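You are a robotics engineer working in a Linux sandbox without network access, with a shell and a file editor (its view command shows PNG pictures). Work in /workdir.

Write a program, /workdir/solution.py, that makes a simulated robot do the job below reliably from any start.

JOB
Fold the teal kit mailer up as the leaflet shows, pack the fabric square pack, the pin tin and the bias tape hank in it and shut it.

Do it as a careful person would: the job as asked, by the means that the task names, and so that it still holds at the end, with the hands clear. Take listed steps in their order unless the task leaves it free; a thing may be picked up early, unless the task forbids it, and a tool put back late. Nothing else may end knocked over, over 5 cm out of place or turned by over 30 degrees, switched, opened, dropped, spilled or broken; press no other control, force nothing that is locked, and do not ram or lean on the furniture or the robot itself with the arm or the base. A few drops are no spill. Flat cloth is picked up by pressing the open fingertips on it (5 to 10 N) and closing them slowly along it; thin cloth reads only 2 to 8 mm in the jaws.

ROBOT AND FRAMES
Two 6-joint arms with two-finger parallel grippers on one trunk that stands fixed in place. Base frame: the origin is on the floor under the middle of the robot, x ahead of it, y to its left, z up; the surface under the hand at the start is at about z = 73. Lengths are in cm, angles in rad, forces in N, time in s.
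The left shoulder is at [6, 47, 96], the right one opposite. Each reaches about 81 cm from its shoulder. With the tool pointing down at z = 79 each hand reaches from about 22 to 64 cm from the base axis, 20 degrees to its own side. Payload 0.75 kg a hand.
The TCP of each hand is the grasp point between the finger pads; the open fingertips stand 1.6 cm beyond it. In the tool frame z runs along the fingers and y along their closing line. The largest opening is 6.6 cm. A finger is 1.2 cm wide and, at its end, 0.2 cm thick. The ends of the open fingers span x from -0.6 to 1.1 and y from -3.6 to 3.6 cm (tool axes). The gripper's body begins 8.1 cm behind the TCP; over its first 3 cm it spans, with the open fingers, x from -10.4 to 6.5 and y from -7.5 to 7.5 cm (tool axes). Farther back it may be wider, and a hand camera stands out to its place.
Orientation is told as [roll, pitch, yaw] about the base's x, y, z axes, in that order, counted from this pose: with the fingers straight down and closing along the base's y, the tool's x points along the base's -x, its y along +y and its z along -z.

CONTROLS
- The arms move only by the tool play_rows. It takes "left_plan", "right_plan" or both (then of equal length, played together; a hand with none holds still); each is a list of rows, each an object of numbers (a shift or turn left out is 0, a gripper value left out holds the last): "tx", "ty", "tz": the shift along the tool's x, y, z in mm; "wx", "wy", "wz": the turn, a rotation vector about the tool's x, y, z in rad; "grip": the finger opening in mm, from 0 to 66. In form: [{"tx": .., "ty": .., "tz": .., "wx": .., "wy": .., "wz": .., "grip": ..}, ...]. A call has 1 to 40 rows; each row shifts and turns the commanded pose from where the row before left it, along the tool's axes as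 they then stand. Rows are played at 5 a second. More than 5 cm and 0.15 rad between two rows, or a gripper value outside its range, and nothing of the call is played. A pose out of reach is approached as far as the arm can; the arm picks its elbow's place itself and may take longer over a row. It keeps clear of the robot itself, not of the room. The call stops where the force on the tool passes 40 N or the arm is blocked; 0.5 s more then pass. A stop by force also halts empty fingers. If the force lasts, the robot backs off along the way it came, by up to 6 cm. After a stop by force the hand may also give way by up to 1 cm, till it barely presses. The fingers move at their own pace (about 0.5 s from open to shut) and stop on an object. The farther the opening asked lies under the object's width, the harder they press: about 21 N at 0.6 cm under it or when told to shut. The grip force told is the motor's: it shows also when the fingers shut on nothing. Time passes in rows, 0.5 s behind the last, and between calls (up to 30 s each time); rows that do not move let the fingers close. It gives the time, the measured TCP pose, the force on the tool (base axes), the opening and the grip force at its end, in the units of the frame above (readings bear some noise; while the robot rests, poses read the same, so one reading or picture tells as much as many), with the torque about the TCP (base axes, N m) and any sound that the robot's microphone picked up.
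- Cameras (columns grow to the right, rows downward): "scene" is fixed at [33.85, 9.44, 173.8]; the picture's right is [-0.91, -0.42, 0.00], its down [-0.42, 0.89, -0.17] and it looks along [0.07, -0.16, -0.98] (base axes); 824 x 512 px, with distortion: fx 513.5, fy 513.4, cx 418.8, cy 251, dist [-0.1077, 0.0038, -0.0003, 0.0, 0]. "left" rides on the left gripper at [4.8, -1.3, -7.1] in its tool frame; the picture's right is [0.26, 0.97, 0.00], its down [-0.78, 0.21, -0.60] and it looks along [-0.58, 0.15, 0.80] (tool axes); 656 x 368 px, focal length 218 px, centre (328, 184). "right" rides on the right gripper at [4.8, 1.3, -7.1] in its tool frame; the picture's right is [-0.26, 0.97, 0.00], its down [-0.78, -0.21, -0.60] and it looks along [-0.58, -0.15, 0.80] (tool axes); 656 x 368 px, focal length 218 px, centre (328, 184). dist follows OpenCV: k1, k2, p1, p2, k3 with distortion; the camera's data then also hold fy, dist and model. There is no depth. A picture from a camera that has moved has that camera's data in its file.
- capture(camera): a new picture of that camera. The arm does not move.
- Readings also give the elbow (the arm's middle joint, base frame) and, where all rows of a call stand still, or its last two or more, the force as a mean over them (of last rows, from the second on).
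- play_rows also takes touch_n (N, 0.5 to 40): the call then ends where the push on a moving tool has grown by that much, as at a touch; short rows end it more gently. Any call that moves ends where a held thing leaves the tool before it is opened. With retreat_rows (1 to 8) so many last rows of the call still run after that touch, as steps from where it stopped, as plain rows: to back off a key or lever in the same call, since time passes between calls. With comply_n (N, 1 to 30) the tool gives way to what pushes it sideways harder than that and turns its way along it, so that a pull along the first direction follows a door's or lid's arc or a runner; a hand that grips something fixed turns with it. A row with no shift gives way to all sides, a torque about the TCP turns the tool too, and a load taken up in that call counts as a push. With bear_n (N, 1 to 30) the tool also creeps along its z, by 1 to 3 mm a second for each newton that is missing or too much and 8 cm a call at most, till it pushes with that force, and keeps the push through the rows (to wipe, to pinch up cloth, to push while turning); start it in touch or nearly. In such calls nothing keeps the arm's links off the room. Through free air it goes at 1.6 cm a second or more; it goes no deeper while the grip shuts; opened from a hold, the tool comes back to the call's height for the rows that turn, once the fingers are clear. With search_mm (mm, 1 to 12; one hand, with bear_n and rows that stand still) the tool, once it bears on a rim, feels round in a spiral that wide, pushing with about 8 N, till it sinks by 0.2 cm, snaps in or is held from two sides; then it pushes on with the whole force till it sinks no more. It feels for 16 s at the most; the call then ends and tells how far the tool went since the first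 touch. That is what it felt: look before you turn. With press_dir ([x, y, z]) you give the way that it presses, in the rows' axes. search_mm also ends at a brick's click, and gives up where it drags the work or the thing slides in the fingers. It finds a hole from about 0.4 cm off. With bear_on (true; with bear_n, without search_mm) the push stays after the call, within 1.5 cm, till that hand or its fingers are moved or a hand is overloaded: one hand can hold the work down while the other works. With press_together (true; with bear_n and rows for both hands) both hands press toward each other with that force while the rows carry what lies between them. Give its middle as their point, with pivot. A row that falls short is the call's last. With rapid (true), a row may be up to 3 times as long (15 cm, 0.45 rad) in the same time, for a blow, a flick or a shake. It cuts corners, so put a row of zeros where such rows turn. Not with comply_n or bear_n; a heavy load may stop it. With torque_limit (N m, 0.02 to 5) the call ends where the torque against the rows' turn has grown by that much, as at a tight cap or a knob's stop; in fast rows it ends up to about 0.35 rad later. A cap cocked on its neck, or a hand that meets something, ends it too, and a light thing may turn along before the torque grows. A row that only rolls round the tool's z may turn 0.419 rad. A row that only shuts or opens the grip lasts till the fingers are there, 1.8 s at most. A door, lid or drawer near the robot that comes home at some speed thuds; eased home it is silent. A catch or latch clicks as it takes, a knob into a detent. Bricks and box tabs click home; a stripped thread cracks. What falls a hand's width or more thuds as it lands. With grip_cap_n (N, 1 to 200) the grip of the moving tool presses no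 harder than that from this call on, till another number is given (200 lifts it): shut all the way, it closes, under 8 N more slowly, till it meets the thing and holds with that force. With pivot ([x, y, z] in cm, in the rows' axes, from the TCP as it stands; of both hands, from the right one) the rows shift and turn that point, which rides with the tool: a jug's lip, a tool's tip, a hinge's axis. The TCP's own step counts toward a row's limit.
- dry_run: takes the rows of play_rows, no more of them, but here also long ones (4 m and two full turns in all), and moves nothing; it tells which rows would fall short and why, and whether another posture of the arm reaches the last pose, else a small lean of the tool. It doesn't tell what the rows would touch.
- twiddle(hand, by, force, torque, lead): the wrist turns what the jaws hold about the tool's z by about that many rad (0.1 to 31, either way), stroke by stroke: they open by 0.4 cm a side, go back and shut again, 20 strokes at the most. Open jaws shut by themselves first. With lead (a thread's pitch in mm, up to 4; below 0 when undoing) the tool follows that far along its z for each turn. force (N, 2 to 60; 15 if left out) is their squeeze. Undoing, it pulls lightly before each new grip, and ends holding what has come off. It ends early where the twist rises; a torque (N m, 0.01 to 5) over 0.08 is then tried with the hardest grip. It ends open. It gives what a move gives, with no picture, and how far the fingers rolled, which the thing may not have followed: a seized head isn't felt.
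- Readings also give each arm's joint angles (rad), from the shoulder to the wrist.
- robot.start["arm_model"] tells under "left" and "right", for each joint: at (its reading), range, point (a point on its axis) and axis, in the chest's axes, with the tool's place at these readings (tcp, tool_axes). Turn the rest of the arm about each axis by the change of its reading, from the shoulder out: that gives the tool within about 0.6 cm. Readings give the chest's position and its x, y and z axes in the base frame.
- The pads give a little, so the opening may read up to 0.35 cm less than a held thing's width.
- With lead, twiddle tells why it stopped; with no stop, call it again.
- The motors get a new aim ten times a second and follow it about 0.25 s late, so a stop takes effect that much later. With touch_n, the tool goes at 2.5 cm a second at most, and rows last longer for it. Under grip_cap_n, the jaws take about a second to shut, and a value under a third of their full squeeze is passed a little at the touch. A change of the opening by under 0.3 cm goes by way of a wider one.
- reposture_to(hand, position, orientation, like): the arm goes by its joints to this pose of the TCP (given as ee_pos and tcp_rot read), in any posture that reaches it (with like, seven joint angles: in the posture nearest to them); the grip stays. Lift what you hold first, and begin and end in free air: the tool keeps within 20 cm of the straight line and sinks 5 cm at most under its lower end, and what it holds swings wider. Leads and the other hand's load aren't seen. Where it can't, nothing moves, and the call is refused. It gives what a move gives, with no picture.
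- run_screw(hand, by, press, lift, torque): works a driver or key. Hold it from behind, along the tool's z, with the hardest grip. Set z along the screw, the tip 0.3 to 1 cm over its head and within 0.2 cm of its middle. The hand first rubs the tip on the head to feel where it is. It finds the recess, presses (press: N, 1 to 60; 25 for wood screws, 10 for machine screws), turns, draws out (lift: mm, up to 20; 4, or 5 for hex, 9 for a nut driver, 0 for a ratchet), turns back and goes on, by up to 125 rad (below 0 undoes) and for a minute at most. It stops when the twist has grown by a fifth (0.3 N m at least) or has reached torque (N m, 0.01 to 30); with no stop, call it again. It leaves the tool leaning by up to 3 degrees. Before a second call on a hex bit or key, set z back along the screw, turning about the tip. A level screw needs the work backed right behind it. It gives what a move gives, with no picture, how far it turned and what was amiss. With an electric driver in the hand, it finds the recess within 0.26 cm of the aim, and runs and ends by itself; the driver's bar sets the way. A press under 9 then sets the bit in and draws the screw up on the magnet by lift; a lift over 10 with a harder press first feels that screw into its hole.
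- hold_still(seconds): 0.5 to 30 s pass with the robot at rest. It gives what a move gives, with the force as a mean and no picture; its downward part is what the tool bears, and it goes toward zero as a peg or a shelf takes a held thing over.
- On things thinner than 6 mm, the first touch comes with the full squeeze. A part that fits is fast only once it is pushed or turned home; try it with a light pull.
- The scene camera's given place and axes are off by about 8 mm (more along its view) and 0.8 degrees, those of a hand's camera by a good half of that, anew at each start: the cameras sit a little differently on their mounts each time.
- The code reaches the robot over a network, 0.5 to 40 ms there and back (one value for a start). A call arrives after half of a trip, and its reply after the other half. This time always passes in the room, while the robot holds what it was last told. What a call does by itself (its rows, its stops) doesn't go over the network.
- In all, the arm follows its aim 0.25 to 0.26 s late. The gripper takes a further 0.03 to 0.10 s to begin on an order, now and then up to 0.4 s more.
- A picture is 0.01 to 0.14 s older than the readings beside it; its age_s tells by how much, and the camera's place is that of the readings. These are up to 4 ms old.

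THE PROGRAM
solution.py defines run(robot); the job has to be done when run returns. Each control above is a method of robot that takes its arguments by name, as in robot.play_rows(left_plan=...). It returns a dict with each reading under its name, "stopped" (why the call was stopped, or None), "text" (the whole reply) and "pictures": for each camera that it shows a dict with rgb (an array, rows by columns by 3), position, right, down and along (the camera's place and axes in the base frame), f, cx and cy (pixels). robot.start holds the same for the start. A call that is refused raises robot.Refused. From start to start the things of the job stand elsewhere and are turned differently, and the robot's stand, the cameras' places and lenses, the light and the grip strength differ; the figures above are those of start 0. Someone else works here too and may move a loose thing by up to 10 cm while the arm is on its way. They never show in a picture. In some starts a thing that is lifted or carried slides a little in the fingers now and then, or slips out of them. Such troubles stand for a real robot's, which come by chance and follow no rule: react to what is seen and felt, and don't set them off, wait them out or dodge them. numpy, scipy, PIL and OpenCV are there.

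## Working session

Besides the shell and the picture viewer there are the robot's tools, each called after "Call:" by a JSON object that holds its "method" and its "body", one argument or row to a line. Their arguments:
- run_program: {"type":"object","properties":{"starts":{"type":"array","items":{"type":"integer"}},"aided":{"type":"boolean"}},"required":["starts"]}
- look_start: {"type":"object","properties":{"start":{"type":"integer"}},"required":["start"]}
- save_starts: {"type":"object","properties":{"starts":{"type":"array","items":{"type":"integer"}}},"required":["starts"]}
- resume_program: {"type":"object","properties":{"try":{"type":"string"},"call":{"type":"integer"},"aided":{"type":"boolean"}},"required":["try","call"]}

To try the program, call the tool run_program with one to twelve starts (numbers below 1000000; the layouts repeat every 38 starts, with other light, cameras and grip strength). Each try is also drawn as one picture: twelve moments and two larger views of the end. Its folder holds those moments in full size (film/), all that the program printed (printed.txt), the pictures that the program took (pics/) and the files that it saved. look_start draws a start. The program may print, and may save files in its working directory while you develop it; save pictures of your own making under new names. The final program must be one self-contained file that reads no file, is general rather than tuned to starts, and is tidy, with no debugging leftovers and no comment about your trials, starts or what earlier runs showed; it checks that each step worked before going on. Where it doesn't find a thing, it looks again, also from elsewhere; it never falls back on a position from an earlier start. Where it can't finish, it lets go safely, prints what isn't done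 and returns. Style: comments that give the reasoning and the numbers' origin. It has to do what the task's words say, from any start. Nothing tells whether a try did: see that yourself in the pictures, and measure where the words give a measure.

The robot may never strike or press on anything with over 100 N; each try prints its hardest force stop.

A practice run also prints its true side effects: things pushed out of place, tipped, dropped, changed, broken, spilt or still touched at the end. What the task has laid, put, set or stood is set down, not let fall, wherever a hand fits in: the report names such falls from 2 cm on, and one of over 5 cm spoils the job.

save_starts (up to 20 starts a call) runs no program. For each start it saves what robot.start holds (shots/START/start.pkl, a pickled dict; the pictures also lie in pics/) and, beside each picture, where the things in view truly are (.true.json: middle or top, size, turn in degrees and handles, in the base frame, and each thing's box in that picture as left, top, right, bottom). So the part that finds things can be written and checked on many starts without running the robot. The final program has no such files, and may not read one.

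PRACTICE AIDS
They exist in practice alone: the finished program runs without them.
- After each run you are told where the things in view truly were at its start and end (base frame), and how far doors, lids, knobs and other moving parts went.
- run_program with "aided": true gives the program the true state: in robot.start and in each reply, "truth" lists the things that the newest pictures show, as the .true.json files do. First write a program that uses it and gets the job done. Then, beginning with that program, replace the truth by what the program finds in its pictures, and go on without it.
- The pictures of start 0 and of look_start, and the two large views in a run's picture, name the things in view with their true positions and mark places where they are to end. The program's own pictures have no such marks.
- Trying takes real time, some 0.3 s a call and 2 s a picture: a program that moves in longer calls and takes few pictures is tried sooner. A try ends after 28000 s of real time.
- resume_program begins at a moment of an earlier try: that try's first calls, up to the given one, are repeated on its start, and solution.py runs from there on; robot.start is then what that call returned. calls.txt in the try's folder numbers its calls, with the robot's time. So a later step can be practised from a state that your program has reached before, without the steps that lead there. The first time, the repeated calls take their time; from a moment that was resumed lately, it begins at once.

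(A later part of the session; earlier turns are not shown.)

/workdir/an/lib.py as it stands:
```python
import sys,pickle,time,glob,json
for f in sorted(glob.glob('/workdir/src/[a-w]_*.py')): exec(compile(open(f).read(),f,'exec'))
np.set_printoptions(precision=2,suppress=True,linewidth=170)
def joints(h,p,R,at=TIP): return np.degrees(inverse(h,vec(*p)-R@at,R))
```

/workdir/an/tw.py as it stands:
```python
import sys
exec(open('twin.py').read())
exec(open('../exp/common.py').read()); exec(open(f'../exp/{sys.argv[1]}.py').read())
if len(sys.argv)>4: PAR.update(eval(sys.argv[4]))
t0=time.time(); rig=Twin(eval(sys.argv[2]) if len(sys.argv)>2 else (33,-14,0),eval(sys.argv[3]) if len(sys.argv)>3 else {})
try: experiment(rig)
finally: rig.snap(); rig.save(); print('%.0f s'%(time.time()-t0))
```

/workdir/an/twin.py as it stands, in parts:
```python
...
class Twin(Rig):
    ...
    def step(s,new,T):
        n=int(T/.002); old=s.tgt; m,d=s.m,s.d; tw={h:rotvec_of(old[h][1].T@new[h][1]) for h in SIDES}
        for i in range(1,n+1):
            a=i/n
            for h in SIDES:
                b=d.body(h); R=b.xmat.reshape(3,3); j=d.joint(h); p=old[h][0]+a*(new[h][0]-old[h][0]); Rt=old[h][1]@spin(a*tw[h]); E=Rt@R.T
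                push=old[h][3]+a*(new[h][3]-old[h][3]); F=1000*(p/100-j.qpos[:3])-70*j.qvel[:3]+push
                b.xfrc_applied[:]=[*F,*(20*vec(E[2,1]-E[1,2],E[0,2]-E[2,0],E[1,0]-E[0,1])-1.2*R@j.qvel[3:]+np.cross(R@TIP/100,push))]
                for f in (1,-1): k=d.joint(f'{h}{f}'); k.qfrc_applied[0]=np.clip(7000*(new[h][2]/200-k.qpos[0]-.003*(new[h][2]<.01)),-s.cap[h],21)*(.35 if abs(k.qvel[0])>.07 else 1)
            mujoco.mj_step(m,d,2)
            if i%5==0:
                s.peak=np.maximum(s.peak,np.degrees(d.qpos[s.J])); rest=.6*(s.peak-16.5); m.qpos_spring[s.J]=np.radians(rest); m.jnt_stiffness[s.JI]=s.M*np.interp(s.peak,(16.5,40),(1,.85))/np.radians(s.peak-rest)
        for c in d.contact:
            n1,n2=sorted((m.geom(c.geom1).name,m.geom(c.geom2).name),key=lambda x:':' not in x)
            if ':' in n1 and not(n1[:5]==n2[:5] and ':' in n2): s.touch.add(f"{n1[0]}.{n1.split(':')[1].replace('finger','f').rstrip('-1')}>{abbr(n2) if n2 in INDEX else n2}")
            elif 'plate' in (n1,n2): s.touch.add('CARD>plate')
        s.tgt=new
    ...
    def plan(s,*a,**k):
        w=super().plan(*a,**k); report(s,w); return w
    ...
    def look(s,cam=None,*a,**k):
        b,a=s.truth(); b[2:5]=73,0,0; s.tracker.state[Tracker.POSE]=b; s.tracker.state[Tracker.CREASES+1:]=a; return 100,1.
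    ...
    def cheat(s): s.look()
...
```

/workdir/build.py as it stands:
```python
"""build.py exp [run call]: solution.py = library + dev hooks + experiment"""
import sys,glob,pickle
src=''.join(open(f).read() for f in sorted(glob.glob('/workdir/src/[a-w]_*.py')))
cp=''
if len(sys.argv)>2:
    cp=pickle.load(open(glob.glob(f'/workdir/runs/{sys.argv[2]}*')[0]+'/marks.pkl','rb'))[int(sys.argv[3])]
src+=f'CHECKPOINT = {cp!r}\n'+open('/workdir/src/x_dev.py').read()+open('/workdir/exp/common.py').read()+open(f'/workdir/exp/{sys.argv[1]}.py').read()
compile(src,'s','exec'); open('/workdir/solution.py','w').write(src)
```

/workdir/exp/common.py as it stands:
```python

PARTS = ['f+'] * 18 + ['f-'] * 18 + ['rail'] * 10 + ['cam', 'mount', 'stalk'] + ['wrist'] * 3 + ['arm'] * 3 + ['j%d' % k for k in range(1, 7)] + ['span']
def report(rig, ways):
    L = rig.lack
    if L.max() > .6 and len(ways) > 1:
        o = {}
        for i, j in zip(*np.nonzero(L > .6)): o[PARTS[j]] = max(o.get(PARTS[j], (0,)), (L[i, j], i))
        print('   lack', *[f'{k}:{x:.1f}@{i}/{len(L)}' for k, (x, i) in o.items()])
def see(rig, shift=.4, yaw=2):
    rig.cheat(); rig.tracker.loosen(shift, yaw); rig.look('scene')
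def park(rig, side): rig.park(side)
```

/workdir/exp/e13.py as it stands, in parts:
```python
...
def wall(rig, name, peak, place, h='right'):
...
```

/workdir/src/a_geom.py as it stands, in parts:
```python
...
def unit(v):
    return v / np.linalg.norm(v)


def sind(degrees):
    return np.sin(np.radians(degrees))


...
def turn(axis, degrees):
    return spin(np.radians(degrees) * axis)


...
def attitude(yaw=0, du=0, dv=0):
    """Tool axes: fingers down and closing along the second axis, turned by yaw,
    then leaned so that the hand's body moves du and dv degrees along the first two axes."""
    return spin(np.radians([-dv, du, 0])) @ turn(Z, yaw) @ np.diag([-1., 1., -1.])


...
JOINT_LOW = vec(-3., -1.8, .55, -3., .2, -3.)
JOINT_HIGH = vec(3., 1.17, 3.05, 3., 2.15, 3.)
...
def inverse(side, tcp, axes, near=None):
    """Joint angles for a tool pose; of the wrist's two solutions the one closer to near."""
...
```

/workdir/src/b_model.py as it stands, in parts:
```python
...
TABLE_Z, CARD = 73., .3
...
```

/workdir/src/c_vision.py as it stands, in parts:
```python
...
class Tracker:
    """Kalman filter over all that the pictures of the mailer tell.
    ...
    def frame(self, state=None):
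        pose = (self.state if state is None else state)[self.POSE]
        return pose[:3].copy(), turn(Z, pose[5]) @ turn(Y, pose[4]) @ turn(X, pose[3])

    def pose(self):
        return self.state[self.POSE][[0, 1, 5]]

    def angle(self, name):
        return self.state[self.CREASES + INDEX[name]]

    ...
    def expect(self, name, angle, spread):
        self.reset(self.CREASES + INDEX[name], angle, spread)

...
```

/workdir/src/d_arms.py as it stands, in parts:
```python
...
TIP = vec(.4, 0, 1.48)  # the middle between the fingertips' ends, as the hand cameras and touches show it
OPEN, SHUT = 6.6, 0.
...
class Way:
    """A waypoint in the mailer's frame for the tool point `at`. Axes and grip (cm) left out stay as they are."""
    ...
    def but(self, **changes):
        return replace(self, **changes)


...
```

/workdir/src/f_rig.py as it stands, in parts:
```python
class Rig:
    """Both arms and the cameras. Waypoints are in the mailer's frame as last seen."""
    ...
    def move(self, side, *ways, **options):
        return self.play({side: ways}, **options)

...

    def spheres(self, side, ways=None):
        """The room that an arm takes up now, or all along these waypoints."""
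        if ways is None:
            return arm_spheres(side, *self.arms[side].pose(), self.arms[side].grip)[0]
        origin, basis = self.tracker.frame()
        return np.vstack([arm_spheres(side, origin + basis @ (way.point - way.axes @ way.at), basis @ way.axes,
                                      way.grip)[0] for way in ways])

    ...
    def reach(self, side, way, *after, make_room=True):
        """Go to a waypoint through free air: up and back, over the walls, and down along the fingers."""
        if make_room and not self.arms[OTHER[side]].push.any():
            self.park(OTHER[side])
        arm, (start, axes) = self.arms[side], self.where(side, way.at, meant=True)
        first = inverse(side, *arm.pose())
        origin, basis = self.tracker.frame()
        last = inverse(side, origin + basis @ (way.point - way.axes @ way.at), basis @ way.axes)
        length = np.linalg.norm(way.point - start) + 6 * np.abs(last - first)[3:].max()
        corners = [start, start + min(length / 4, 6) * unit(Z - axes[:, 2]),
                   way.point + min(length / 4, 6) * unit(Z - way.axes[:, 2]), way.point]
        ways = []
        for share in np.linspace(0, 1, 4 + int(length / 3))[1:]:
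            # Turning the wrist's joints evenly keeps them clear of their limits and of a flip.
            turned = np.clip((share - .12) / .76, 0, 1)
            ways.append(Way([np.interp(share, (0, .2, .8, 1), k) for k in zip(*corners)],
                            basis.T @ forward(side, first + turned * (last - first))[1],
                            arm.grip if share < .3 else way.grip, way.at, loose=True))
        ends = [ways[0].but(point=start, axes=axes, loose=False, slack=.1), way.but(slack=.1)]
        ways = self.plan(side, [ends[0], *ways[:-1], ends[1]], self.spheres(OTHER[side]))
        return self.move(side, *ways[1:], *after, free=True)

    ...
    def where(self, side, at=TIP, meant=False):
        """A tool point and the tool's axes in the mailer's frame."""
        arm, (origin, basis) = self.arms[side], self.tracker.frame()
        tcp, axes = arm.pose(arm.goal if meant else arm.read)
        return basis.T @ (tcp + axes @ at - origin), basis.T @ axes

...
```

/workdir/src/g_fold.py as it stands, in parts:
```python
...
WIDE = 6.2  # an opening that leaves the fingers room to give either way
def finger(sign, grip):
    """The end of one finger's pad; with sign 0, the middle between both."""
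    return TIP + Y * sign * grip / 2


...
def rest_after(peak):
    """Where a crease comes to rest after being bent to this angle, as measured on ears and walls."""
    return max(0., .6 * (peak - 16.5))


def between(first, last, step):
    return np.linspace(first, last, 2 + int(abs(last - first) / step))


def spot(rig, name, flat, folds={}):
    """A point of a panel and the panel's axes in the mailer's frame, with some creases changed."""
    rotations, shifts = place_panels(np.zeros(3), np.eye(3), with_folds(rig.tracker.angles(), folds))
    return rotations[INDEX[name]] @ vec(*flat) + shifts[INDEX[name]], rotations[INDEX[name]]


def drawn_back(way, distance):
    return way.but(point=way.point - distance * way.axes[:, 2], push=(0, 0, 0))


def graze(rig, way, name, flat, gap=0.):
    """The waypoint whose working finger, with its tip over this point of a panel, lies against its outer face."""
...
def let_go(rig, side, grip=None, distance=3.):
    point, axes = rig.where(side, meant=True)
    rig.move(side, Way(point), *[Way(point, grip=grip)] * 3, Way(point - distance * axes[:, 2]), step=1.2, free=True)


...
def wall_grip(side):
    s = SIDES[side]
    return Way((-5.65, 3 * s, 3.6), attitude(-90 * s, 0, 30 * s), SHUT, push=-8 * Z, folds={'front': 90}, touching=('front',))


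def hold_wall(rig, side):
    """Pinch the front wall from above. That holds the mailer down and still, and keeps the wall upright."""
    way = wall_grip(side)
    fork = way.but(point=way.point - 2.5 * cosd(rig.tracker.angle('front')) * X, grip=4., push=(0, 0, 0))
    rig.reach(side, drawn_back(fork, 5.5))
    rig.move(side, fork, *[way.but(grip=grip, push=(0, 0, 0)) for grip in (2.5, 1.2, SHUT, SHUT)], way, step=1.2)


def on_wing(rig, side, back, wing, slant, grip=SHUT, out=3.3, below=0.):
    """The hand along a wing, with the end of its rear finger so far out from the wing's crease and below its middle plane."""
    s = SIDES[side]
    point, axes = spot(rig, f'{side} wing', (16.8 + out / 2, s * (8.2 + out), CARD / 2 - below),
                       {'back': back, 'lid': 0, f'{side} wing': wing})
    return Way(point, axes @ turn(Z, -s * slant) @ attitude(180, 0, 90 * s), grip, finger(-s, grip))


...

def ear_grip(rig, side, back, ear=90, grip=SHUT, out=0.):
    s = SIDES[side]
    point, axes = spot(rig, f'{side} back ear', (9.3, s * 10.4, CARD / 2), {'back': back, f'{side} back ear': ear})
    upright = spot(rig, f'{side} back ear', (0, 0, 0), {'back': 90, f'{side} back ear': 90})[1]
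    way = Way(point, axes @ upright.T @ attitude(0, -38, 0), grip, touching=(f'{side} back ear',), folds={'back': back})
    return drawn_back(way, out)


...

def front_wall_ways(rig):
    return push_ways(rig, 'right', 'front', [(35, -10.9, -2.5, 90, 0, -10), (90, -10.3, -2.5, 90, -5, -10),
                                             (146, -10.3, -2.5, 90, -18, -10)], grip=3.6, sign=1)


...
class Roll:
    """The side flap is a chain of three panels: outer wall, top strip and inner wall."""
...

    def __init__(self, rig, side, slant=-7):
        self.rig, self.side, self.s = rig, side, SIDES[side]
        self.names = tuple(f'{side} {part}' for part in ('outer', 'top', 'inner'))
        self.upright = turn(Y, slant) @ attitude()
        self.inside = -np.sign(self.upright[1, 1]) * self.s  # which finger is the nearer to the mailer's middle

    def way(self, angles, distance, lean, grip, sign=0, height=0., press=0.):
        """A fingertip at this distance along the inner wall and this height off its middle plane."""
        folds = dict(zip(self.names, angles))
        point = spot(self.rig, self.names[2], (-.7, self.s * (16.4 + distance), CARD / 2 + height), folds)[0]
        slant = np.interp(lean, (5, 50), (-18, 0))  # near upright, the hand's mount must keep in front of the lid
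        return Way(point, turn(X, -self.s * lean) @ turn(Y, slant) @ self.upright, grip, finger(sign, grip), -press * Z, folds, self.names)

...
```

```bash
cd /workdir; python - <<'E'
s=open('src/g_fold.py').read()
a=s.index('def ear_grip'); b=s.index('def front_wall_ways')
s=s[:a]+'''def hold_lid(rig, side, upright=88):
    """Pinch wing and lid together and stand the back wall upright. That keeps the back ears low, under the rolls."""
    start, wing = rig.tracker.angle('back'), rig.tracker.angle(f'{side} wing')
    way, below = partial(on_wing, rig, side, slant=25), 2.5 - 2.5 * sind(wing)
    rig.reach(side, way(start, 0, grip=5, out=8, below=below))
    rig.move(side, way(start, 0, grip=5, out=-1, below=below), way(start, 0, grip=2.5, out=-1, below=below / 2),
             *(way(back, 0, out=-1) for back in (start, start, *between(start, upright, 6))), step=1.2)
    rig.move(side, way(upright, 0, out=-1).but(push=-8 * Z))
    rig.tracker.expect('back', upright - 2, 3)


'''+s[b:]
a=s.index('    def way(self')
s=s[:a]+'''    def way(self, angles, distance, lean, grip, sign=0, height=0., yaw=0.):
        """A fingertip at this distance along the inner wall and this height off its middle plane."""
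        folds = dict(zip(self.names, angles))
        point = spot(self.rig, self.names[2], (-.4, self.s * (16.4 + distance), CARD / 2 + height), folds)[0]
        axes = turn(X, -self.s * lean) @ turn(Y, -7) @ attitude(-self.s * yaw)
        return Way(point, axes, grip, finger(sign, grip), folds=folds, touching=self.names)

    def raise_ways(self, peak=88):
        """Pinch the inner wall and carry the outer wall up by it."""
        outer, top, inner = map(self.rig.tracker.angle, self.names)
        start, rest = max(38, outer + top + inner), rest_after(peak) + 5

        def pinched(angle, grip=SHUT, distance=3.6):
            total = max(start, np.interp(angle, (0, 50, 88), (38, 70, 92)))
            return self.way((angle, 0, total - angle), distance, 90 - total, grip)

        fork = self.way((outer, top, inner), 4, 90 - start, 3.4, self.s, -1.2)
        return ([drawn_back(fork, 4), fork, *(pinched(outer + 3, grip) for grip in (2, 1, SHUT, SHUT)),
                 *map(pinched, between(outer + 8, peak, 10))],
                [*map(pinched, between(peak, rest, 15)), *[pinched(rest, 3.)] * 2, pinched(rest, 3., 8.5)])

    def fork(self, angles, distance, lean, yaw=180, room=0., gap=0.):
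        """One fingertip on the inner wall's back, the other finger this far behind the outer wall."""
        way = self.way(angles, distance, lean, WIDE, self.s, yaw=yaw)
        way = graze(self.rig, way, self.names[2], (-.4, self.s * (16.4 + distance)), gap)
        corners = [spot(self.rig, name, (0, self.s * v, CARD / 2), way.folds)[0]
                   for name, v in zip(self.names, (9.3, 15.65, 16.4))]
        profile = np.vstack([np.linspace(*corners[:2], 60), corners[2]]) - way.point
        along = unit(way.axes[:, 2] * [0, 1, 1])
        widths = -self.s * profile[profile @ along < 0] @ way.axes[:, 1]
        grip = widths.max(initial=0) + CARD / 2 + room
        return way.but(grip=grip, at=finger(self.s, grip))

    def roll_ways(self):
        now = list(map(self.rig.tracker.angle, self.names))
        return [self.fork(*row) for row in (
            (now, 1.6, 55, 98, 2, 2), (now, 1.6, 55, 98, 2, .3), ((68, 0, 32), 1.5, 46, 112, 2.5), ((86, 3, 42), 1.4, 34, 135, 3),
            ((90, 15, 52), 1.5, 22, 163, 2.5), ((90, 35, 57), 1.8, 14, 180, 1), ((90, 55, 60), 2.1, 10, 180, .3),
            ((90, 75, 64), 2.4, 5, 180, 0), ((90, 85, 76), 2.8, 0), ((90, 90, 90), 3.2, 0))]
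'''
s=s.replace('''    def __init__(self, rig, side, slant=-7):''','''    def __init__(self, rig, side):''').replace('''        self.upright = turn(Y, slant) @ attitude()
        self.inside = -np.sign(self.upright[1, 1]) * self.s  # which finger is the nearer to the mailer's middle
''','')
open('src/g_fold.py','w').write(s)
E
sed -i 's/(16.5,40),(1,.85)/(16.5,40),(1,.78)/' an/twin.py
cat > exp/e27.py <<'E'
def steps(rig, side, ways, n):
    for k in range(0, len(ways), n): rig.move(side, *ways[k:k + n], step=1.2)
def experiment(rig):
    R, L = 'right', 'left'; rig.cheat()
    if rig.arms[L].push.any(): let_go(rig, L, 4, 6)
    see(rig); hold_lid(rig, L); see(rig); rig.chunk = 4
    roll = Roll(rig, R)
    ways = roll.roll_ways(); rig.plan(R, ways, rig.spheres(L)); rig.reach(R, drawn_back(ways[0], 3), ways[0]); rig.look(R); steps(rig, R, roll.roll_ways()[1:], 1)
    w = ways[-1].but(grip=SHUT, at=TIP, point=ways[-1].point - .5 * Y)
    rig.move(R, *[w] * 4, grip_cap_n=10); rig.move(R, w.but(point=w.point - .6 * Z)); rig.move(R, w.but(point=w.point - 1.2 * Z))
E
cd an; python tw.py e27 "(36.5,-15,-6)" "{'front':84,'back':77,'left back ear':80,'right back ear':78,'left front ear':75,'right front ear':78,'right outer':47,'right inner':23,'left inner':31,'right wing':10}" "dict(mu_table=.27,mu_pad=.7,m=.7,ear=1.5)"
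```

```text
1 r -3.9,-25.5,23.0 F 0,-0,-0 F=84 B=71 LFE=75 LBE=80 LI=30 RFE=79 RBE=78 RO=43 RI=23 RW=10 |36.5 -15.0 -0.0 y-6 t0|  
2 l 14.3,16.2,12.9 F -0,-0,-0  
3 l 6.1,7.2,10.8 F 0,-0,-0 B=87 RBE=82  l.f>L l.f>LW  l:LIMIT j1 -8
4 l 6.1,7.2,10.8 F 1,0,8  l.f>L l.f>LW 
   lack j6:2.0@14/15
5 r -0.3,-17.0,4.6 F 0,0,-0  l.f>L l.f>LW  r:LIMIT j5 -21
6 r -0.4,-16.0,5.9 F -0,0,0  l.f>L l.f>LW  r:LIMIT j5 -7
7 r -0.4,-12.2,8.3 F 0,-0,0 RFE=85 RBE=87 RO=68 RI=27  l.f>L l.f>LW r.f>RI  r:LIMIT j5 -10
8 r -0.4,-9.1,8.6 F 0,-1,1 RFE=89 RBE=89 RO=87 RT=4 RI=31  l.f>L l.f>LW r.f>RI  r:LIMIT j5 -13
9 r -0.4,-8.0,8.1 F 0,-2,1 RO=90 RT=13 RI=45  l.f>L l.f>LW r.f>RI  r:LIMIT j5 -32
10 r -0.4,-7.2,7.5 F 0,-1,2 RT=35 |36.3 -14.9 -0.0 y-6 t0|  l.f>L l.f>LW r.f>RI  r:LIMIT j5 -40
11 r -0.4,-6.8,6.5 F 0,-1,2 RT=62  l.f>L l.f>LW r.f>RI  r:LIMIT j5 -49
12 r -0.4,-6.9,5.3 F 0,-0,2 RT=86  l.f>L l.f>LW r.f>RI r.f>RO  r:LIMIT j5 -58
13 r -0.4,-7.4,4.3 F 0,0,3 RT=103 RI=53  l.f>L l.f>LW r.f>RI r.f>RO  r:LIMIT j5 -64
14 r -0.4,-8.3,3.6 F 0,0,2 RI=75  l.f>L l.f>LW r.f>RI r.f>RO  r:LIMIT j5 -64
15 r -0.4,-8.9,3.6 F 0,0,3  l.f>L l.f>LW r.f>RI r.f>RO  r:LIMIT j5 -64
16 r -0.4,-8.9,3.5 F 0,0,8  l.f>L l.f>LW r.f>RI r.f>RO  r:LIMIT j5 -64
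17 r -0.4,-8.9,3.3 F 0,-0,11 RT=106  l.f>L l.f>LW r.f>RI r.f>RO  r:LIMIT j5 -65
30 s
```

```bash
cd /workdir; python - <<'E'
s=open('src/g_fold.py').read()
s=s.replace("partial(on_wing, rig, side, slant=25), 2.5","partial(on_wing, rig, side, slant=10), 2.5")
s=s.replace('''    def fork(self, angles, distance, lean, yaw=180, room=0., gap=0.):
        """One fingertip on the inner wall's back, the other finger this far behind the outer wall."""
        way = self.way(angles, distance, lean, WIDE, self.s, yaw=yaw)
''','''    def fork(self, angles, distance, lean, room=0., gap=0.):
        """One fingertip on the inner wall's back, the other finger this far behind the outer wall.
        The hand's mount is to point away from the lid, as nearly as the wrist's last joint lets it."""
        roll = np.degrees(self.rig.joints(self.side, self.way(angles, distance, lean, 0))[5])
        way = self.way(angles, distance, lean, WIDE, self.s, yaw=min(180, 158 - self.s * roll))
''')
a=s.index("            (now, 1.6")
s=s[:a]+'''            (now, 1.8, 52, 2, 2), (now, 1.8, 52, 2, .3), ((68, 0, 32), 1.7, 44, 2.5), ((86, 3, 42), 1.6, 32, 3),
            ((90, 15, 52), 1.7, 20, 2.5), ((90, 35, 57), 2, 12, 1), ((90, 55, 60), 2.3, 8, .3),
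            ((90, 72, 66), 2.6, 4), ((90, 82, 80), 2.9, 0), ((90, 90, 90), 3.2, 0))]
'''
open('src/g_fold.py','w').write(s)
s=open('src/f_rig.py').read()
s=s.replace('''    def spheres(self, side, ways=None):''','''    def joints(self, side, way):
        origin, basis = self.tracker.frame()
        return inverse(side, origin + basis @ (way.point - way.axes @ way.at), basis @ way.axes)

    def spheres(self, side, ways=None):''')
s=s.replace('''        first = inverse(side, *arm.pose())
        origin, basis = self.tracker.frame()
        last = inverse(side, origin + basis @ (way.point - way.axes @ way.at), basis @ way.axes)
''','''        first, last, basis = inverse(side, *arm.pose()), self.joints(side, way), self.tracker.frame()[1]
''')
open('src/f_rig.py','w').write(s)
E
sed -i 's/rig.reach(R, drawn_back(ways\[0\], 3), ways\[0\])/rig.reach(R, ways[0])/' exp/e27.py
cd an; python tw.py e27 "(36.5,-15,-6)" "{'front':84,'back':77,'left back ear':80,'right back ear':78,'left front ear':75,'right front ear':78,'right outer':47,'right inner':23,'left inner':31,'right wing':10}" "dict(mu_table=.27,mu_pad=.7,m=.7,ear=1.5)"; cd ..; python build.py e27 060_start12 167
```

```text
1 r -3.9,-25.5,23.0 F 0,-0,-0 F=84 B=71 LFE=75 LBE=80 LI=30 RFE=79 RBE=78 RO=43 RI=23 RW=10 |36.5 -15.0 -0.0 y-6 t0|  
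2 l 14.3,16.2,12.9 F -0,-0,-0  
3 l 6.1,7.2,10.9 F 0,-0,1 B=86 LW=-4 RBE=82 |36.8 -17.0 0.0 y-2 t0|  l.f>LW l.mount>LI  l:LIMIT j1 -5
4 l 6.1,7.2,10.8 F 1,0,8 L=4 LI=33 |36.5 -16.9 0.1 y-3 t0|  l.f>LW l.mount>LI 
5 r -0.3,-17.1,4.8 F 0,0,-0 |36.7 -17.1 0.3 y-1 t2|  l.f>LW l.mount>LI 
6 r -0.4,-16.0,6.1 F 0,0,0  l.f>LW l.mount>LI 
7 r -0.4,-12.2,8.5 F -0,-0,0 B=83 LI=30 RFE=84 RBE=85 RO=66 RI=27 |36.6 -16.7 -0.0 y0 t0|  l.f>LW l.mount>LI r.f>RI 
8 r -0.4,-9.0,8.7 F 0,-0,1 RFE=89 RBE=89 RO=85 RT=5 RI=32  l.f>L l.f>LW l.mount>LI r.f>RI 
9 r -0.4,-7.7,8.3 F 0,-1,2 L=6 RO=90 RT=10 RI=42 |36.4 -16.5 -0.0 y-1 t0|  l.f>LW l.mount>LI r.f>RI 
10 r -0.4,-6.9,7.6 F 0,-0,3 RT=15 RI=69  l.f>LW l.mount>LI r.f>RI 
11 r -0.4,-6.5,6.5 F 0,0,3 RT=23 RI=92  l.f>LW l.mount>LI r.f>RI 
12 r -0.4,-6.6,5.2 F 0,0,2 RO=86 RT=20 RI=116  l.f>LW l.mount>LI r.f>RI r.f>RO 
13 r -0.3,-7.3,4.1 F 1,2,1 RO=90 RI=136 |36.4 -16.8 0.0 y-0 t0|  l.f>LW l.mount>LI r.f>RI 
14 r -0.4,-8.2,3.4 F 1,2,0 RT=44 RI=131  l.f>LW r.f>RI r.f>RO 
15 r -0.4,-8.8,3.3 F -0,1,0 RT=48  l.f>LW l.mount>LI r.f>RI r.f>RO 
16 r -0.4,-8.8,3.3 F -0,1,5  l.f>LW r.f>RI r.f>RO 
17 r -0.4,-8.8,2.9 F -0,1,7  l.f>LW l.mount>LI r.f>RI r.f>RO 
22 s
```

```bash
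cd /workdir/an; cat > q.py <<'E'
from lib import *
np.set_printoptions(precision=1,suppress=True,linewidth=200)
class Rg: pass
rig=Rg(); rig.tracker=Tracker()
for side,box in (('left',(36.5,-15,-6)),('left',(31,-14,0)),('right',(31,-14,0))):
  rig.tracker.state[Tracker.POSE]=box[0],box[1],73,0,0,box[2]
  for back in (72,88):
    for slant in (10,25,40):
        w=on_wing(rig,side,back,0,slant,out=-1)
        print(side,box,back,slant,np.degrees(Rig.joints(rig,side,w)).round(), 'toolx',w.axes[:,0].round(2))
print(np.degrees(JOINT_LOW),np.degrees(JOINT_HIGH))
E
python q.py
```

```text
left (36.5, -15, -6) 72 10 [-39.  67.  54. -97.  60. -77.] toolx [ 0.3 -0.2  0.9]
left (36.5, -15, -6) 72 25 [-39.  67.  45. -74.  60. -98.] toolx [ 0.3 -0.4  0.9]
left (36.5, -15, -6) 72 40 [ -41.   78.   12.  -51.   74. -125.] toolx [ 0.2 -0.6  0.7]
left (36.5, -15, -6) 88 10 [ -41.   60.   69. -105.   57.  -52.] toolx [ 0.  -0.2  1. ]
left (36.5, -15, -6) 88 25 [-42.  55.  67. -84.  48. -71.] toolx [ 0.  -0.4  0.9]
left (36.5, -15, -6) 88 40 [-45.  54.  59. -56.  48. -97.] toolx [ 0.  -0.6  0.8]
left (31, -14, 0) 72 10 [ -43.   54.   84. -115.   57.  -56.] toolx [ 0.3 -0.2  0.9]
left (31, -14, 0) 72 25 [-43.  50.  79. -92.  49. -77.] toolx [ 0.3 -0.4  0.9]
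left (31, -14, 0) 72 40 [ -44.   50.   68.  -63.   50. -104.] toolx [ 0.2 -0.6  0.7]
left (31, -14, 0) 88 10 [ -46.   50.   93. -124.   55.  -33.] toolx [ 0.  -0.2  1. ]
left (31, -14, 0) 88 25 [ -47.   44.   91. -105.   40.  -52.] toolx [ 0.  -0.4  0.9]
left (31, -14, 0) 88 40 [-50.  41.  84. -69.  33. -87.] toolx [ 0.  -0.6  0.8]
right (31, -14, 0) 72 10 [  7.  42. 117.  91.  80.  40.] toolx [0.3 0.2 0.9]
right (31, -14, 0) 72 25 [ 10.  34. 115.  79.  69.  53.] toolx [0.3 0.4 0.9]
right (31, -14, 0) 72 40 [ 13.  30. 111.  63.  63.  69.] toolx [0.2 0.6 0.7]
right (31, -14, 0) 88 10 [  8.  38. 126.  95.  78.  18.] toolx [0.  0.2 1. ]
right (31, -14, 0) 88 25 [ 11.  28. 127.  88.  63.  30.] toolx [0.  0.4 0.9]
right (31, -14, 0) 88 40 [ 16.  20. 126.  75.  50.  48.] toolx [0.  0.6 0.8]
[-171.9 -103.1   31.5 -171.9   11.5 -171.9] [171.9  67.  174.8 171.9 123.2 171.9]
```

```bash
cd /workdir; python - <<'E'
s=open('src/g_fold.py').read()
s=s.replace("partial(on_wing, rig, side, slant=10), 2.5","partial(on_wing, rig, side, slant=22), 2.5")
a=s.index("            (now, 1.8")
s=s[:a]+'''            (now, 1.4, 52, 2, 2), (now, 1.4, 52, 2, .3), ((68, 0, 28), 1.3, 44, 2.5), ((87, 3, 36), 1.3, 32, 3),
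            ((90, 17, 46), 1.4, 20, 2.5), ((90, 38, 50), 1.7, 12, 1), ((90, 56, 57), 2.1, 8, .3),
            ((90, 70, 68), 2.5, 4), ((90, 80, 82), 2.9, 0), ((90, 88, 92), 3.2, 0))]
'''
open('src/g_fold.py','w').write(s)
E
cat >> exp/e27.py <<'E'
    rig.look(R); rig.move(R, Way(rig.where(R, meant=True)[0] + 1.0 * Z), grip_cap_n=200)
    p = rig.where(R, meant=True)[0]
    for g in (2, 3.5, 5): rig.move(R, *[Way(p, grip=g)] * 2)
E
python build.py e27 060_start12 167
```

```text
(no output)
```

Call:
{"method": "resume_program", "body": {
  "try": "060_start12",
  "call": 167,
  "aided": true
}}

```text
start 12: the program ran to its end; ended at 525 s after 17 calls; force stops 0; side effects: kit box lid is still touched; kit box left dust is still touched; kit box right side is still touched; kit box right inner is still touched; picture: runs/063_start12/film.png
truly, at the start (base frame, cm): teal kit mailer middle [38.2, -12.3, 73.1], turned -102.0 degrees; fabric square pack middle [55.6, 26.0, 74.2], turned 121.0 degrees; teal kit mailer inside top [38.6, -12.4, 73.3], turned -102.0 degrees; pin tin middle [48.5, 22.8, 74.2], turned 112.0 degrees; bias tape hank middle [42.2, 18.7, 74.2], turned 120.0 degrees; teal kit mailer front wall middle [29.6, -10.5, 73.1], turned to 0.0 degrees (shut 90.0, open 0.0); notions tray middle [49.0, 22.6, 73.6], turned 117.0 degrees; teal kit mailer left front ear middle [32.1, 0.7, 73.1], turned to -0.0 degrees (shut 90.0, open 0.0); teal kit mailer left outer wall middle [40.8, -0.1, 73.1], turned to -0.0 degrees (shut 90.0, open 0.0); teal kit mailer right front ear middle [27.3, -21.7, 73.1], turned to -0.0 degrees (shut 90.0, open 0.0); teal kit mailer left inner wall middle [42.3, 6.6, 73.1], turned to 0.0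 degrees (shut 90.0, open 0.0); teal kit mailer back wall middle [46.8, -14.2, 73.1], turned to -0.0 degrees (shut 90.0, open 0.0); teal kit mailer right outer wall middle [35.5, -24.6, 73.1], turned to -0.0 degrees (shut 90.0, open 0.0); teal kit mailer left wall top middle [41.6, 3.3, 73.1], turned to 0.0 degrees (shut 90.0, open 0.0); teal kit mailer left back ear middle [49.1, -2.9, 73.1], turned to 0.0 degrees (shut 90.0, open 0.0); teal kit mailer right wall top middle [34.8, -28.0, 73.1], turned to 0.0 degrees (shut 90.0, open 0.0)
truly, at the end (base frame, cm): teal kit mailer middle [36.2, -15.1, 73.1], turned -95.0 degrees; fabric square pack middle [55.6, 26.0, 74.2], turned 121.0 degrees; teal kit mailer inside top [36.6, -15.1, 73.3], turned -95.0 degrees; pin tin middle [48.5, 22.8, 74.2], turned 112.0 degrees; bias tape hank middle [42.2, 18.7, 74.2], turned 120.0 degrees; teal kit mailer right wall top middle [35.3, -24.2, 79.8], turned to 24.5 degrees (shut 90.0, open 0.0); teal kit mailer right inner wall middle [35.5, -22.6, 77.3], turned to 126.5 degrees (shut 90.0, open 0.0); teal kit mailer left lid wing middle [43.7, -5.2, 84.9], turned to 0.1 degrees (shut 90.0, open 0.0); teal kit mailer right outer wall middle [35.3, -24.4, 76.3], turned to 90.4 degrees (shut 90.0, open 0.0); teal kit mailer right front ear middle [31.5, -23.7, 76.6], turned to 89.9 degrees (shut 90.0, open 0.0); teal kit mailer left back ear middle [40.6, -6.0, 76.4], turned to 79.1 degrees (shut 90.0, open 0.0); teal kit mailer lid middle [42.8, -15.7, 84.9], turned to 3.6 degrees (shut 90.0, open 0.0); teal kit mailer right lid wing middle [41.3, -26.1, 85.0], turned to 12.1 degrees (shut 90.0, open 0.0); teal kit mailer front wall middle [29.9, -14.5, 76.2], turned to 78.3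 degrees (shut 90.0, open 0.0); teal kit mailer back wall middle [42.1, -15.7, 76.3], turned to 83.5 degrees (shut 90.0, open 0.0); teal kit mailer tuck flap middle [43.2, -15.8, 93.2], turned to 0.2 degrees (shut 90.0, open 0.0)
truly, parts that move: teal kit mailer front wall turns from 90 (shut) to 0 (open) degrees: 0 at the start, 0 to 137.7 on the way, 78.3 at the end; teal kit mailer left front ear turns from 90 (shut) to 0 (open) degrees: -0 at the start, -4.1 to 126.9 on the way, 74.3 at the end; teal kit mailer left outer wall turns from 90 (shut) to 0 (open) degrees: -0 at the start, -0.1 to 0.9 on the way, 0.4 at the end; teal kit mailer right front ear turns from 90 (shut) to 0 (open) degrees: -0 at the start, -4.1 to 131 on the way, 89.9 at the end; teal kit mailer left inner wall turns from 90 (shut) to 0 (open) degrees: 0 at the start, 0 to 30.5 on the way, 30.4 at the end; teal kit mailer back wall turns from 90 (shut) to 0 (open) degrees: -0 at the start, -0 to 84.3 on the way, 83.5 at the end; teal kit mailer right outer wall turns from 90 (shut) to 0 (open) degrees: -0 at the start, -1.3 to 90.5 on the way, 90.4 at the end; teal kit mailer left wall top turns from 90 (shut) to 0 (open) degrees: 0 at the start, -0.4 to 0 on the way, -0.1 at the end
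168 l -5.7,5.9,8.8 e -0.1,-0.0,-0.0 F 9,-13,-4 g3.99 |36.6 -15.3 0.0 y-5 t0| RI=23 LFE=74 F=82 LBE=79 RW=12 RO=46 RFE=79 RBE=78 B=71 
169 look s 259 0.87 [ 36.3 -15.1  -4.8] F=86 B=72 LFE=75 LBE=80 LI=31 RFE=79 RBE=79 RO=45 RI=23 RW=11 / |36.6 -15.3 0.0 y-5 t0| RI=23 LFE=74 F=82 LBE=79 RW=12 RO=46 RFE=79 RBE=78 
170 r -4.6,-25.5,22.8 e -0.4,-0.2,-0.2 F 2,-1,4 g6.59 LI=30 
171 l 12.7,16.3,13.8 e -0.1,0.1,0.0 F -11,6,4 g4.99 
172 l 5.9,7.4,10.8 e -0.1,0.2,0.0 F 12,-9,-7 g0.20 |36.2 -15.2 0.2 y-5 t1| L=2 B=84 
173 l 6.2,7.5,10.6 e 0.2,0.3,-0.2 F -5,7,15 g0.20 L=3 
174 look s 239 0.82 [ 36.1 -14.9  -4.6] F=86 B=84 L=4 LFE=75 LBE=80 LI=31 RFE=79 RBE=79 RO=44 RI=23 RW=11 / |36.2 -15.1 0.1 y-5 t0| LBE=79 L=3 B=84 LFE=74 LI=30 F=82 RW=12 
   lack f+:0.8@9/10
175 r 0.1,-16.4,4.6 e 0.3,0.4,0.0 F -4,-1,5 g2.17 H -3,3,13 RO=44 
176 look r 68 0.86 [ 36.3 -14.8  -4.6] F=85 B=84 L=4 LFE=75 LBE=80 LI=31 RFE=79 RBE=79 RO=45 RI=22 RW=12 / |36.2 -15.2 0.1 y-5 t0| RI=23 RO=44 LBE=79 RFE=78 L=4 RBE=80 B=84 RW=12 LFE=74 
177 r -0.3,-15.6,6.0 e 0.1,0.0,0.1 F 5,-0,-9 g2.17 H -3,3,13 RI=25 RO=47 
178 r -0.2,-12.4,8.1 e 0.2,-0.1,0.0 F -2,-1,-6 g2.63 H -3,4,12 RI=27 RO=69 RFE=84 RBE=86 
179 r -0.0,-9.4,8.6 e 0.4,-0.2,0.1 F -1,-2,-6 g3.15 H -3,3,13 RT=3 RI=35 RFE=88 RO=86 RBE=89 
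180 r 0.0,-8.2,8.1 e 0.4,-0.2,0.0 F -5,-5,5 g2.66 H -2,3,12 RT=9 RI=53 RO=90 RFE=90 F=78 
181 r 0.0,-7.3,7.5 e 0.4,-0.2,0.2 F -5,-7,5 g2.85 H -2,3,13 RT=15 RI=71 RBE=91 
182 r -0.0,-6.7,6.4 e 0.4,-0.1,0.1 F -5,-6,4 g3.14 H -2,3,13 RT=17 RI=96 RO=89 
183 r -0.0,-6.9,5.2 e 0.4,-0.1,0.2 F -3,-6,3 g2.69 H -2,3,13 RI=119 
184 r 0.1,-7.4,4.7 e 0.0,-0.0,0.0 F 2,2,-1 g1.98 H -6,4,-0 stopped in row 1 (right hand): the held thing left the tool; the commanded pose is now the measured one RT=24 RI=126 RO=90 
UNFINISHED short
```

```bash
cd /workdir; cat > exp/e28.py <<'E'
def experiment(rig):
    R, L = 'right', 'left'; rig.strict = False
    rig.arms[L].goal = rig.arms[L].aim = rig.arms[L].read; rig.arms[L].push = np.zeros(3)
    rig.move(L, on_wing(rig, L, 91, 0, 22, out=-1).but(push=-8 * Z))
    roll = Roll(rig, R)
    for row in (((90, 35, 130), 3.4, 4), ((90, 53, 127), 3.6, 4)): rig.move(R, roll.fork(*row), step=1)
    w = roll.fork((90, 53, 127), 3.6, 4); w = Way(rig.where(R, meant=True)[0], w.axes, SHUT)
    rig.move(R, *[w] * 5, grip_cap_n=14); rig.look(R)
    for f in (10, 18, 26, 32): rig.move(R, w.but(push=-f * Z), w.but(push=-f * Z))
    rig.look(R); rig.move(R, Way(rig.where(R)[0]), grip_cap_n=200)
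    p = rig.where(R, meant=True)[0]
    for g in (2, 3.5, 5): rig.move(R, *[Way(p, grip=g)] * 2)
E
python build.py e28 063_start12 184
```

```text
(no output)
```

Call:
{"method": "resume_program", "body": {
  "try": "063_start12",
  "call": 184,
  "aided": true
}}

```text
start 12: the program ran to its end; ended at 542 s after 14 calls; force stops 0; side effects: kit box lid is still touched; kit box left dust is still touched; kit box right inner is still touched; picture: runs/064_start12/film.png
truly, at the start (base frame, cm): teal kit mailer middle [38.2, -12.3, 73.1], turned -102.0 degrees; fabric square pack middle [55.6, 26.0, 74.2], turned 121.0 degrees; teal kit mailer inside top [38.6, -12.4, 73.3], turned -102.0 degrees; pin tin middle [48.5, 22.8, 74.2], turned 112.0 degrees; bias tape hank middle [42.2, 18.7, 74.2], turned 120.0 degrees; teal kit mailer front wall middle [29.6, -10.5, 73.1], turned to 0.0 degrees (shut 90.0, open 0.0); notions tray middle [49.0, 22.6, 73.6], turned 117.0 degrees; teal kit mailer left front ear middle [32.1, 0.7, 73.1], turned to -0.0 degrees (shut 90.0, open 0.0); teal kit mailer left outer wall middle [40.8, -0.1, 73.1], turned to -0.0 degrees (shut 90.0, open 0.0); teal kit mailer right front ear middle [27.3, -21.7, 73.1], turned to -0.0 degrees (shut 90.0, open 0.0); teal kit mailer left inner wall middle [42.3, 6.6, 73.1], turned to 0.0 degrees (shut 90.0, open 0.0); teal kit mailer back wall middle [46.8, -14.2, 73.1], turned to -0.0 degrees (shut 90.0, open 0.0); teal kit mailer right outer wall middle [35.5, -24.6, 73.1], turned to -0.0 degrees (shut 90.0, open 0.0); teal kit mailer left wall top middle [41.6, 3.3, 73.1], turned to 0.0 degrees (shut 90.0, open 0.0); teal kit mailer left back ear middle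 [49.1, -2.9, 73.1], turned to 0.0 degrees (shut 90.0, open 0.0); teal kit mailer right wall top middle [34.8, -28.0, 73.1], turned to 0.0 degrees (shut 90.0, open 0.0)
truly, at the end (base frame, cm): teal kit mailer middle [36.3, -15.3, 73.3], turned -95.0 degrees; fabric square pack middle [55.6, 26.0, 74.2], turned 121.0 degrees; teal kit mailer inside top [36.7, -15.3, 73.4], turned -95.0 degrees; pin tin middle [48.5, 22.8, 74.2], turned 112.0 degrees; bias tape hank middle [42.2, 18.7, 74.2], turned 120.0 degrees; teal kit mailer right inner wall middle [35.7, -22.3, 77.8], turned to 100.2 degrees (shut 90.0, open 0.0); teal kit mailer left lid wing middle [42.8, -5.2, 85.2], turned to 0.1 degrees (shut 90.0, open 0.0); teal kit mailer right outer wall middle [35.5, -24.7, 76.5], turned to 87.3 degrees (shut 90.0, open 0.0); teal kit mailer right wall top middle [35.5, -24.6, 79.9], turned to 40.1 degrees (shut 90.0, open 0.0); teal kit mailer right front ear middle [31.9, -24.0, 76.6], turned to 88.9 degrees (shut 90.0, open 0.0); teal kit mailer right back ear middle [38.8, -24.5, 76.4], turned to 89.2 degrees (shut 90.0, open 0.0); teal kit mailer left back ear middle [40.4, -6.1, 76.4], turned to 79.1 degrees (shut 90.0, open 0.0); teal kit mailer lid middle [41.9, -15.7, 85.2], turned to 2.6 degrees (shut 90.0, open 0.0); teal kit mailer right lid wing middle [40.6, -26.1, 85.2], turned to 12.1 degrees (shut 90.0, open 0.0); teal kit mailer front wall middle [30.2, -14.7, 76.3], turned to 80.9 degrees (shut 90.0, open 0.0); teal kit mailer back wall middle [42.0, -15.7, 76.5], turned to 88.1 degrees (shut 90.0, open 0.0)
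truly, parts that move: teal kit mailer front wall turns from 90 (shut) to 0 (open) degrees: 0 at the start, 0 to 89.7 on the way, 80.9 at the end; teal kit mailer left front ear turns from 90 (shut) to 0 (open) degrees: -0 at the start, -0 to 74.3 on the way, 74.3 at the end; teal kit mailer left outer wall turns from 90 (shut) to 0 (open) degrees: -0 at the start, -0 to 0.4 on the way, 0.4 at the end; teal kit mailer right front ear turns from 90 (shut) to 0 (open) degrees: -0 at the start, -0 to 90.4 on the way, 88.9 at the end; teal kit mailer left inner wall turns from 90 (shut) to 0 (open) degrees: 0 at the start, 0 to 30.4 on the way, 30.4 at the end; teal kit mailer back wall turns from 90 (shut) to 0 (open) degrees: -0 at the start, -0 to 88.1 on the way, 88.1 at the end; teal kit mailer right outer wall turns from 90 (shut) to 0 (open) degrees: -0 at the start, -0 to 90.5 on the way, 87.3 at the end; teal kit mailer left wall top turns from 90 (shut) to 0 (open) degrees: 0 at the start, -0.1 to 0 on the way, -0.1 at the end
185 l 5.8,7.2,10.7 e 0.3,-0.0,-0.1 F 11,-8,-4 g0.18 |36.2 -15.1 0.0 y-5 t0| RT=23 RI=126 RO=90 RFE=90 RBE=90 LBE=79 RW=12 L=4 F=78 B=86 
186 r 0.1,-7.7,4.7 e 0.5,0.2,0.9 F 3,2,4 g1.81 H 10,-8,-5 RT=26 
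187 r 0.1,-8.1,4.6 e 0.5,0.2,1.3 F -2,-2,16 g1.53 H 10,-7,-4 RT=35 RI=125 
188 r 0.0,-8.7,4.5 e 0.4,0.2,1.2 F -1,-2,14 g1.46 H 9,-7,-5 RT=38 
189 look r 3 0.50 [ 36.3 -14.8  -4.6] F=85 B=84 L=4 LFE=75 LBE=80 LI=31 RFE=79 RBE=79 RO=45 RI=22 RW=12 / |36.2 -15.1 0.0 y-5 t0| RT=38 RI=124 RO=90 RFE=90 RBE=90 LBE=79 RW=12 L=4 F=79 B=87 
190 r 0.1,-8.8,4.4 e 0.5,0.1,1.1 F 2,0,20 g1.26 H 9,-5,-4 RT=45 
191 r -0.1,-8.9,3.9 e 0.3,0.0,0.6 F 2,1,18 g1.14 H 7,-5,-4 RT=50 
192 r -0.3,-9.0,3.3 e 0.1,-0.1,-0.0 F 7,4,16 g1.08 H 8,-5,-3 RT=53 
193 r -0.8,-9.3,2.7 e -0.4,-0.4,-0.6 F 7,8,13 g0.93 H 7,-6,-4 |35.7 -15.4 0.1 y-5 t0| RI=122 RT=58 
194 look r 0 0.00 [ 36.3 -14.8  -4.6] F=85 B=84 L=4 LFE=75 LBE=80 LI=31 RFE=79 RBE=79 RO=45 RI=22 RW=12 / |35.7 -15.4 0.1 y-5 t0| RI=122 RO=90 RT=58 RFE=90 RBE=90 LBE=79 L=4 RW=12 F=80 B=87 
195 r -0.6,-9.1,3.0 e 0.2,0.1,0.3 F 5,6,-5 g0.87 H 5,-4,-1 |36.1 -15.2 0.4 y-6 t0| 
196 r -0.3,-8.7,3.5 e 0.6,0.6,0.8 F 4,4,-5 g2.01 H 8,-6,-4 |36.3 -15.3 0.3 y-5 t1| RI=116 RT=46 
197 r -0.2,-8.6,3.7 e 0.6,0.6,1.0 F 3,3,-5 g3.52 H 7,-5,-3 RI=107 RO=88 RT=43 L=3 
198 r -0.3,-8.5,3.6 e 0.5,0.7,1.0 F 1,2,-6 g5.06 H 5,-6,-3 RI=100 RT=40
```

```bash
cd /workdir; cat > exp/e28.py <<'E'
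def experiment(rig):
    R, L = 'right', 'left'; rig.strict = False
    w = Way(rig.where(R, meant=True)[0], rig.where(R, meant=True)[1], SHUT)
    rig.move(R, w.but(push=-14 * Z), grip_cap_n=20)
    let_go(rig, L, 4, 8); rig.tracker.expect('front', 80, 2); rig.tracker.expect('right outer', 90, 1); rig.tracker.expect('right top', 58, 1); rig.tracker.expect('right inner', 122, 1)
    rig.look(L); hold_wall(rig, L); rig.look(L)
    g = wall_grip(L); rig.move(L, g.but(point=g.point + .4 * X)); rig.look(R)
    for f in (22, 30, 36): rig.move(R, w.but(push=-f * Z), w.but(push=-f * Z))
    rig.look(R); rig.move(R, Way(rig.where(R)[0]), grip_cap_n=200)
    p = rig.where(R, meant=True)[0]
    for g in (2, 3.5): rig.move(R, *[Way(p, grip=g)] * 2)
E
python build.py e28 064_start12 193
```

```text
(no output)
```

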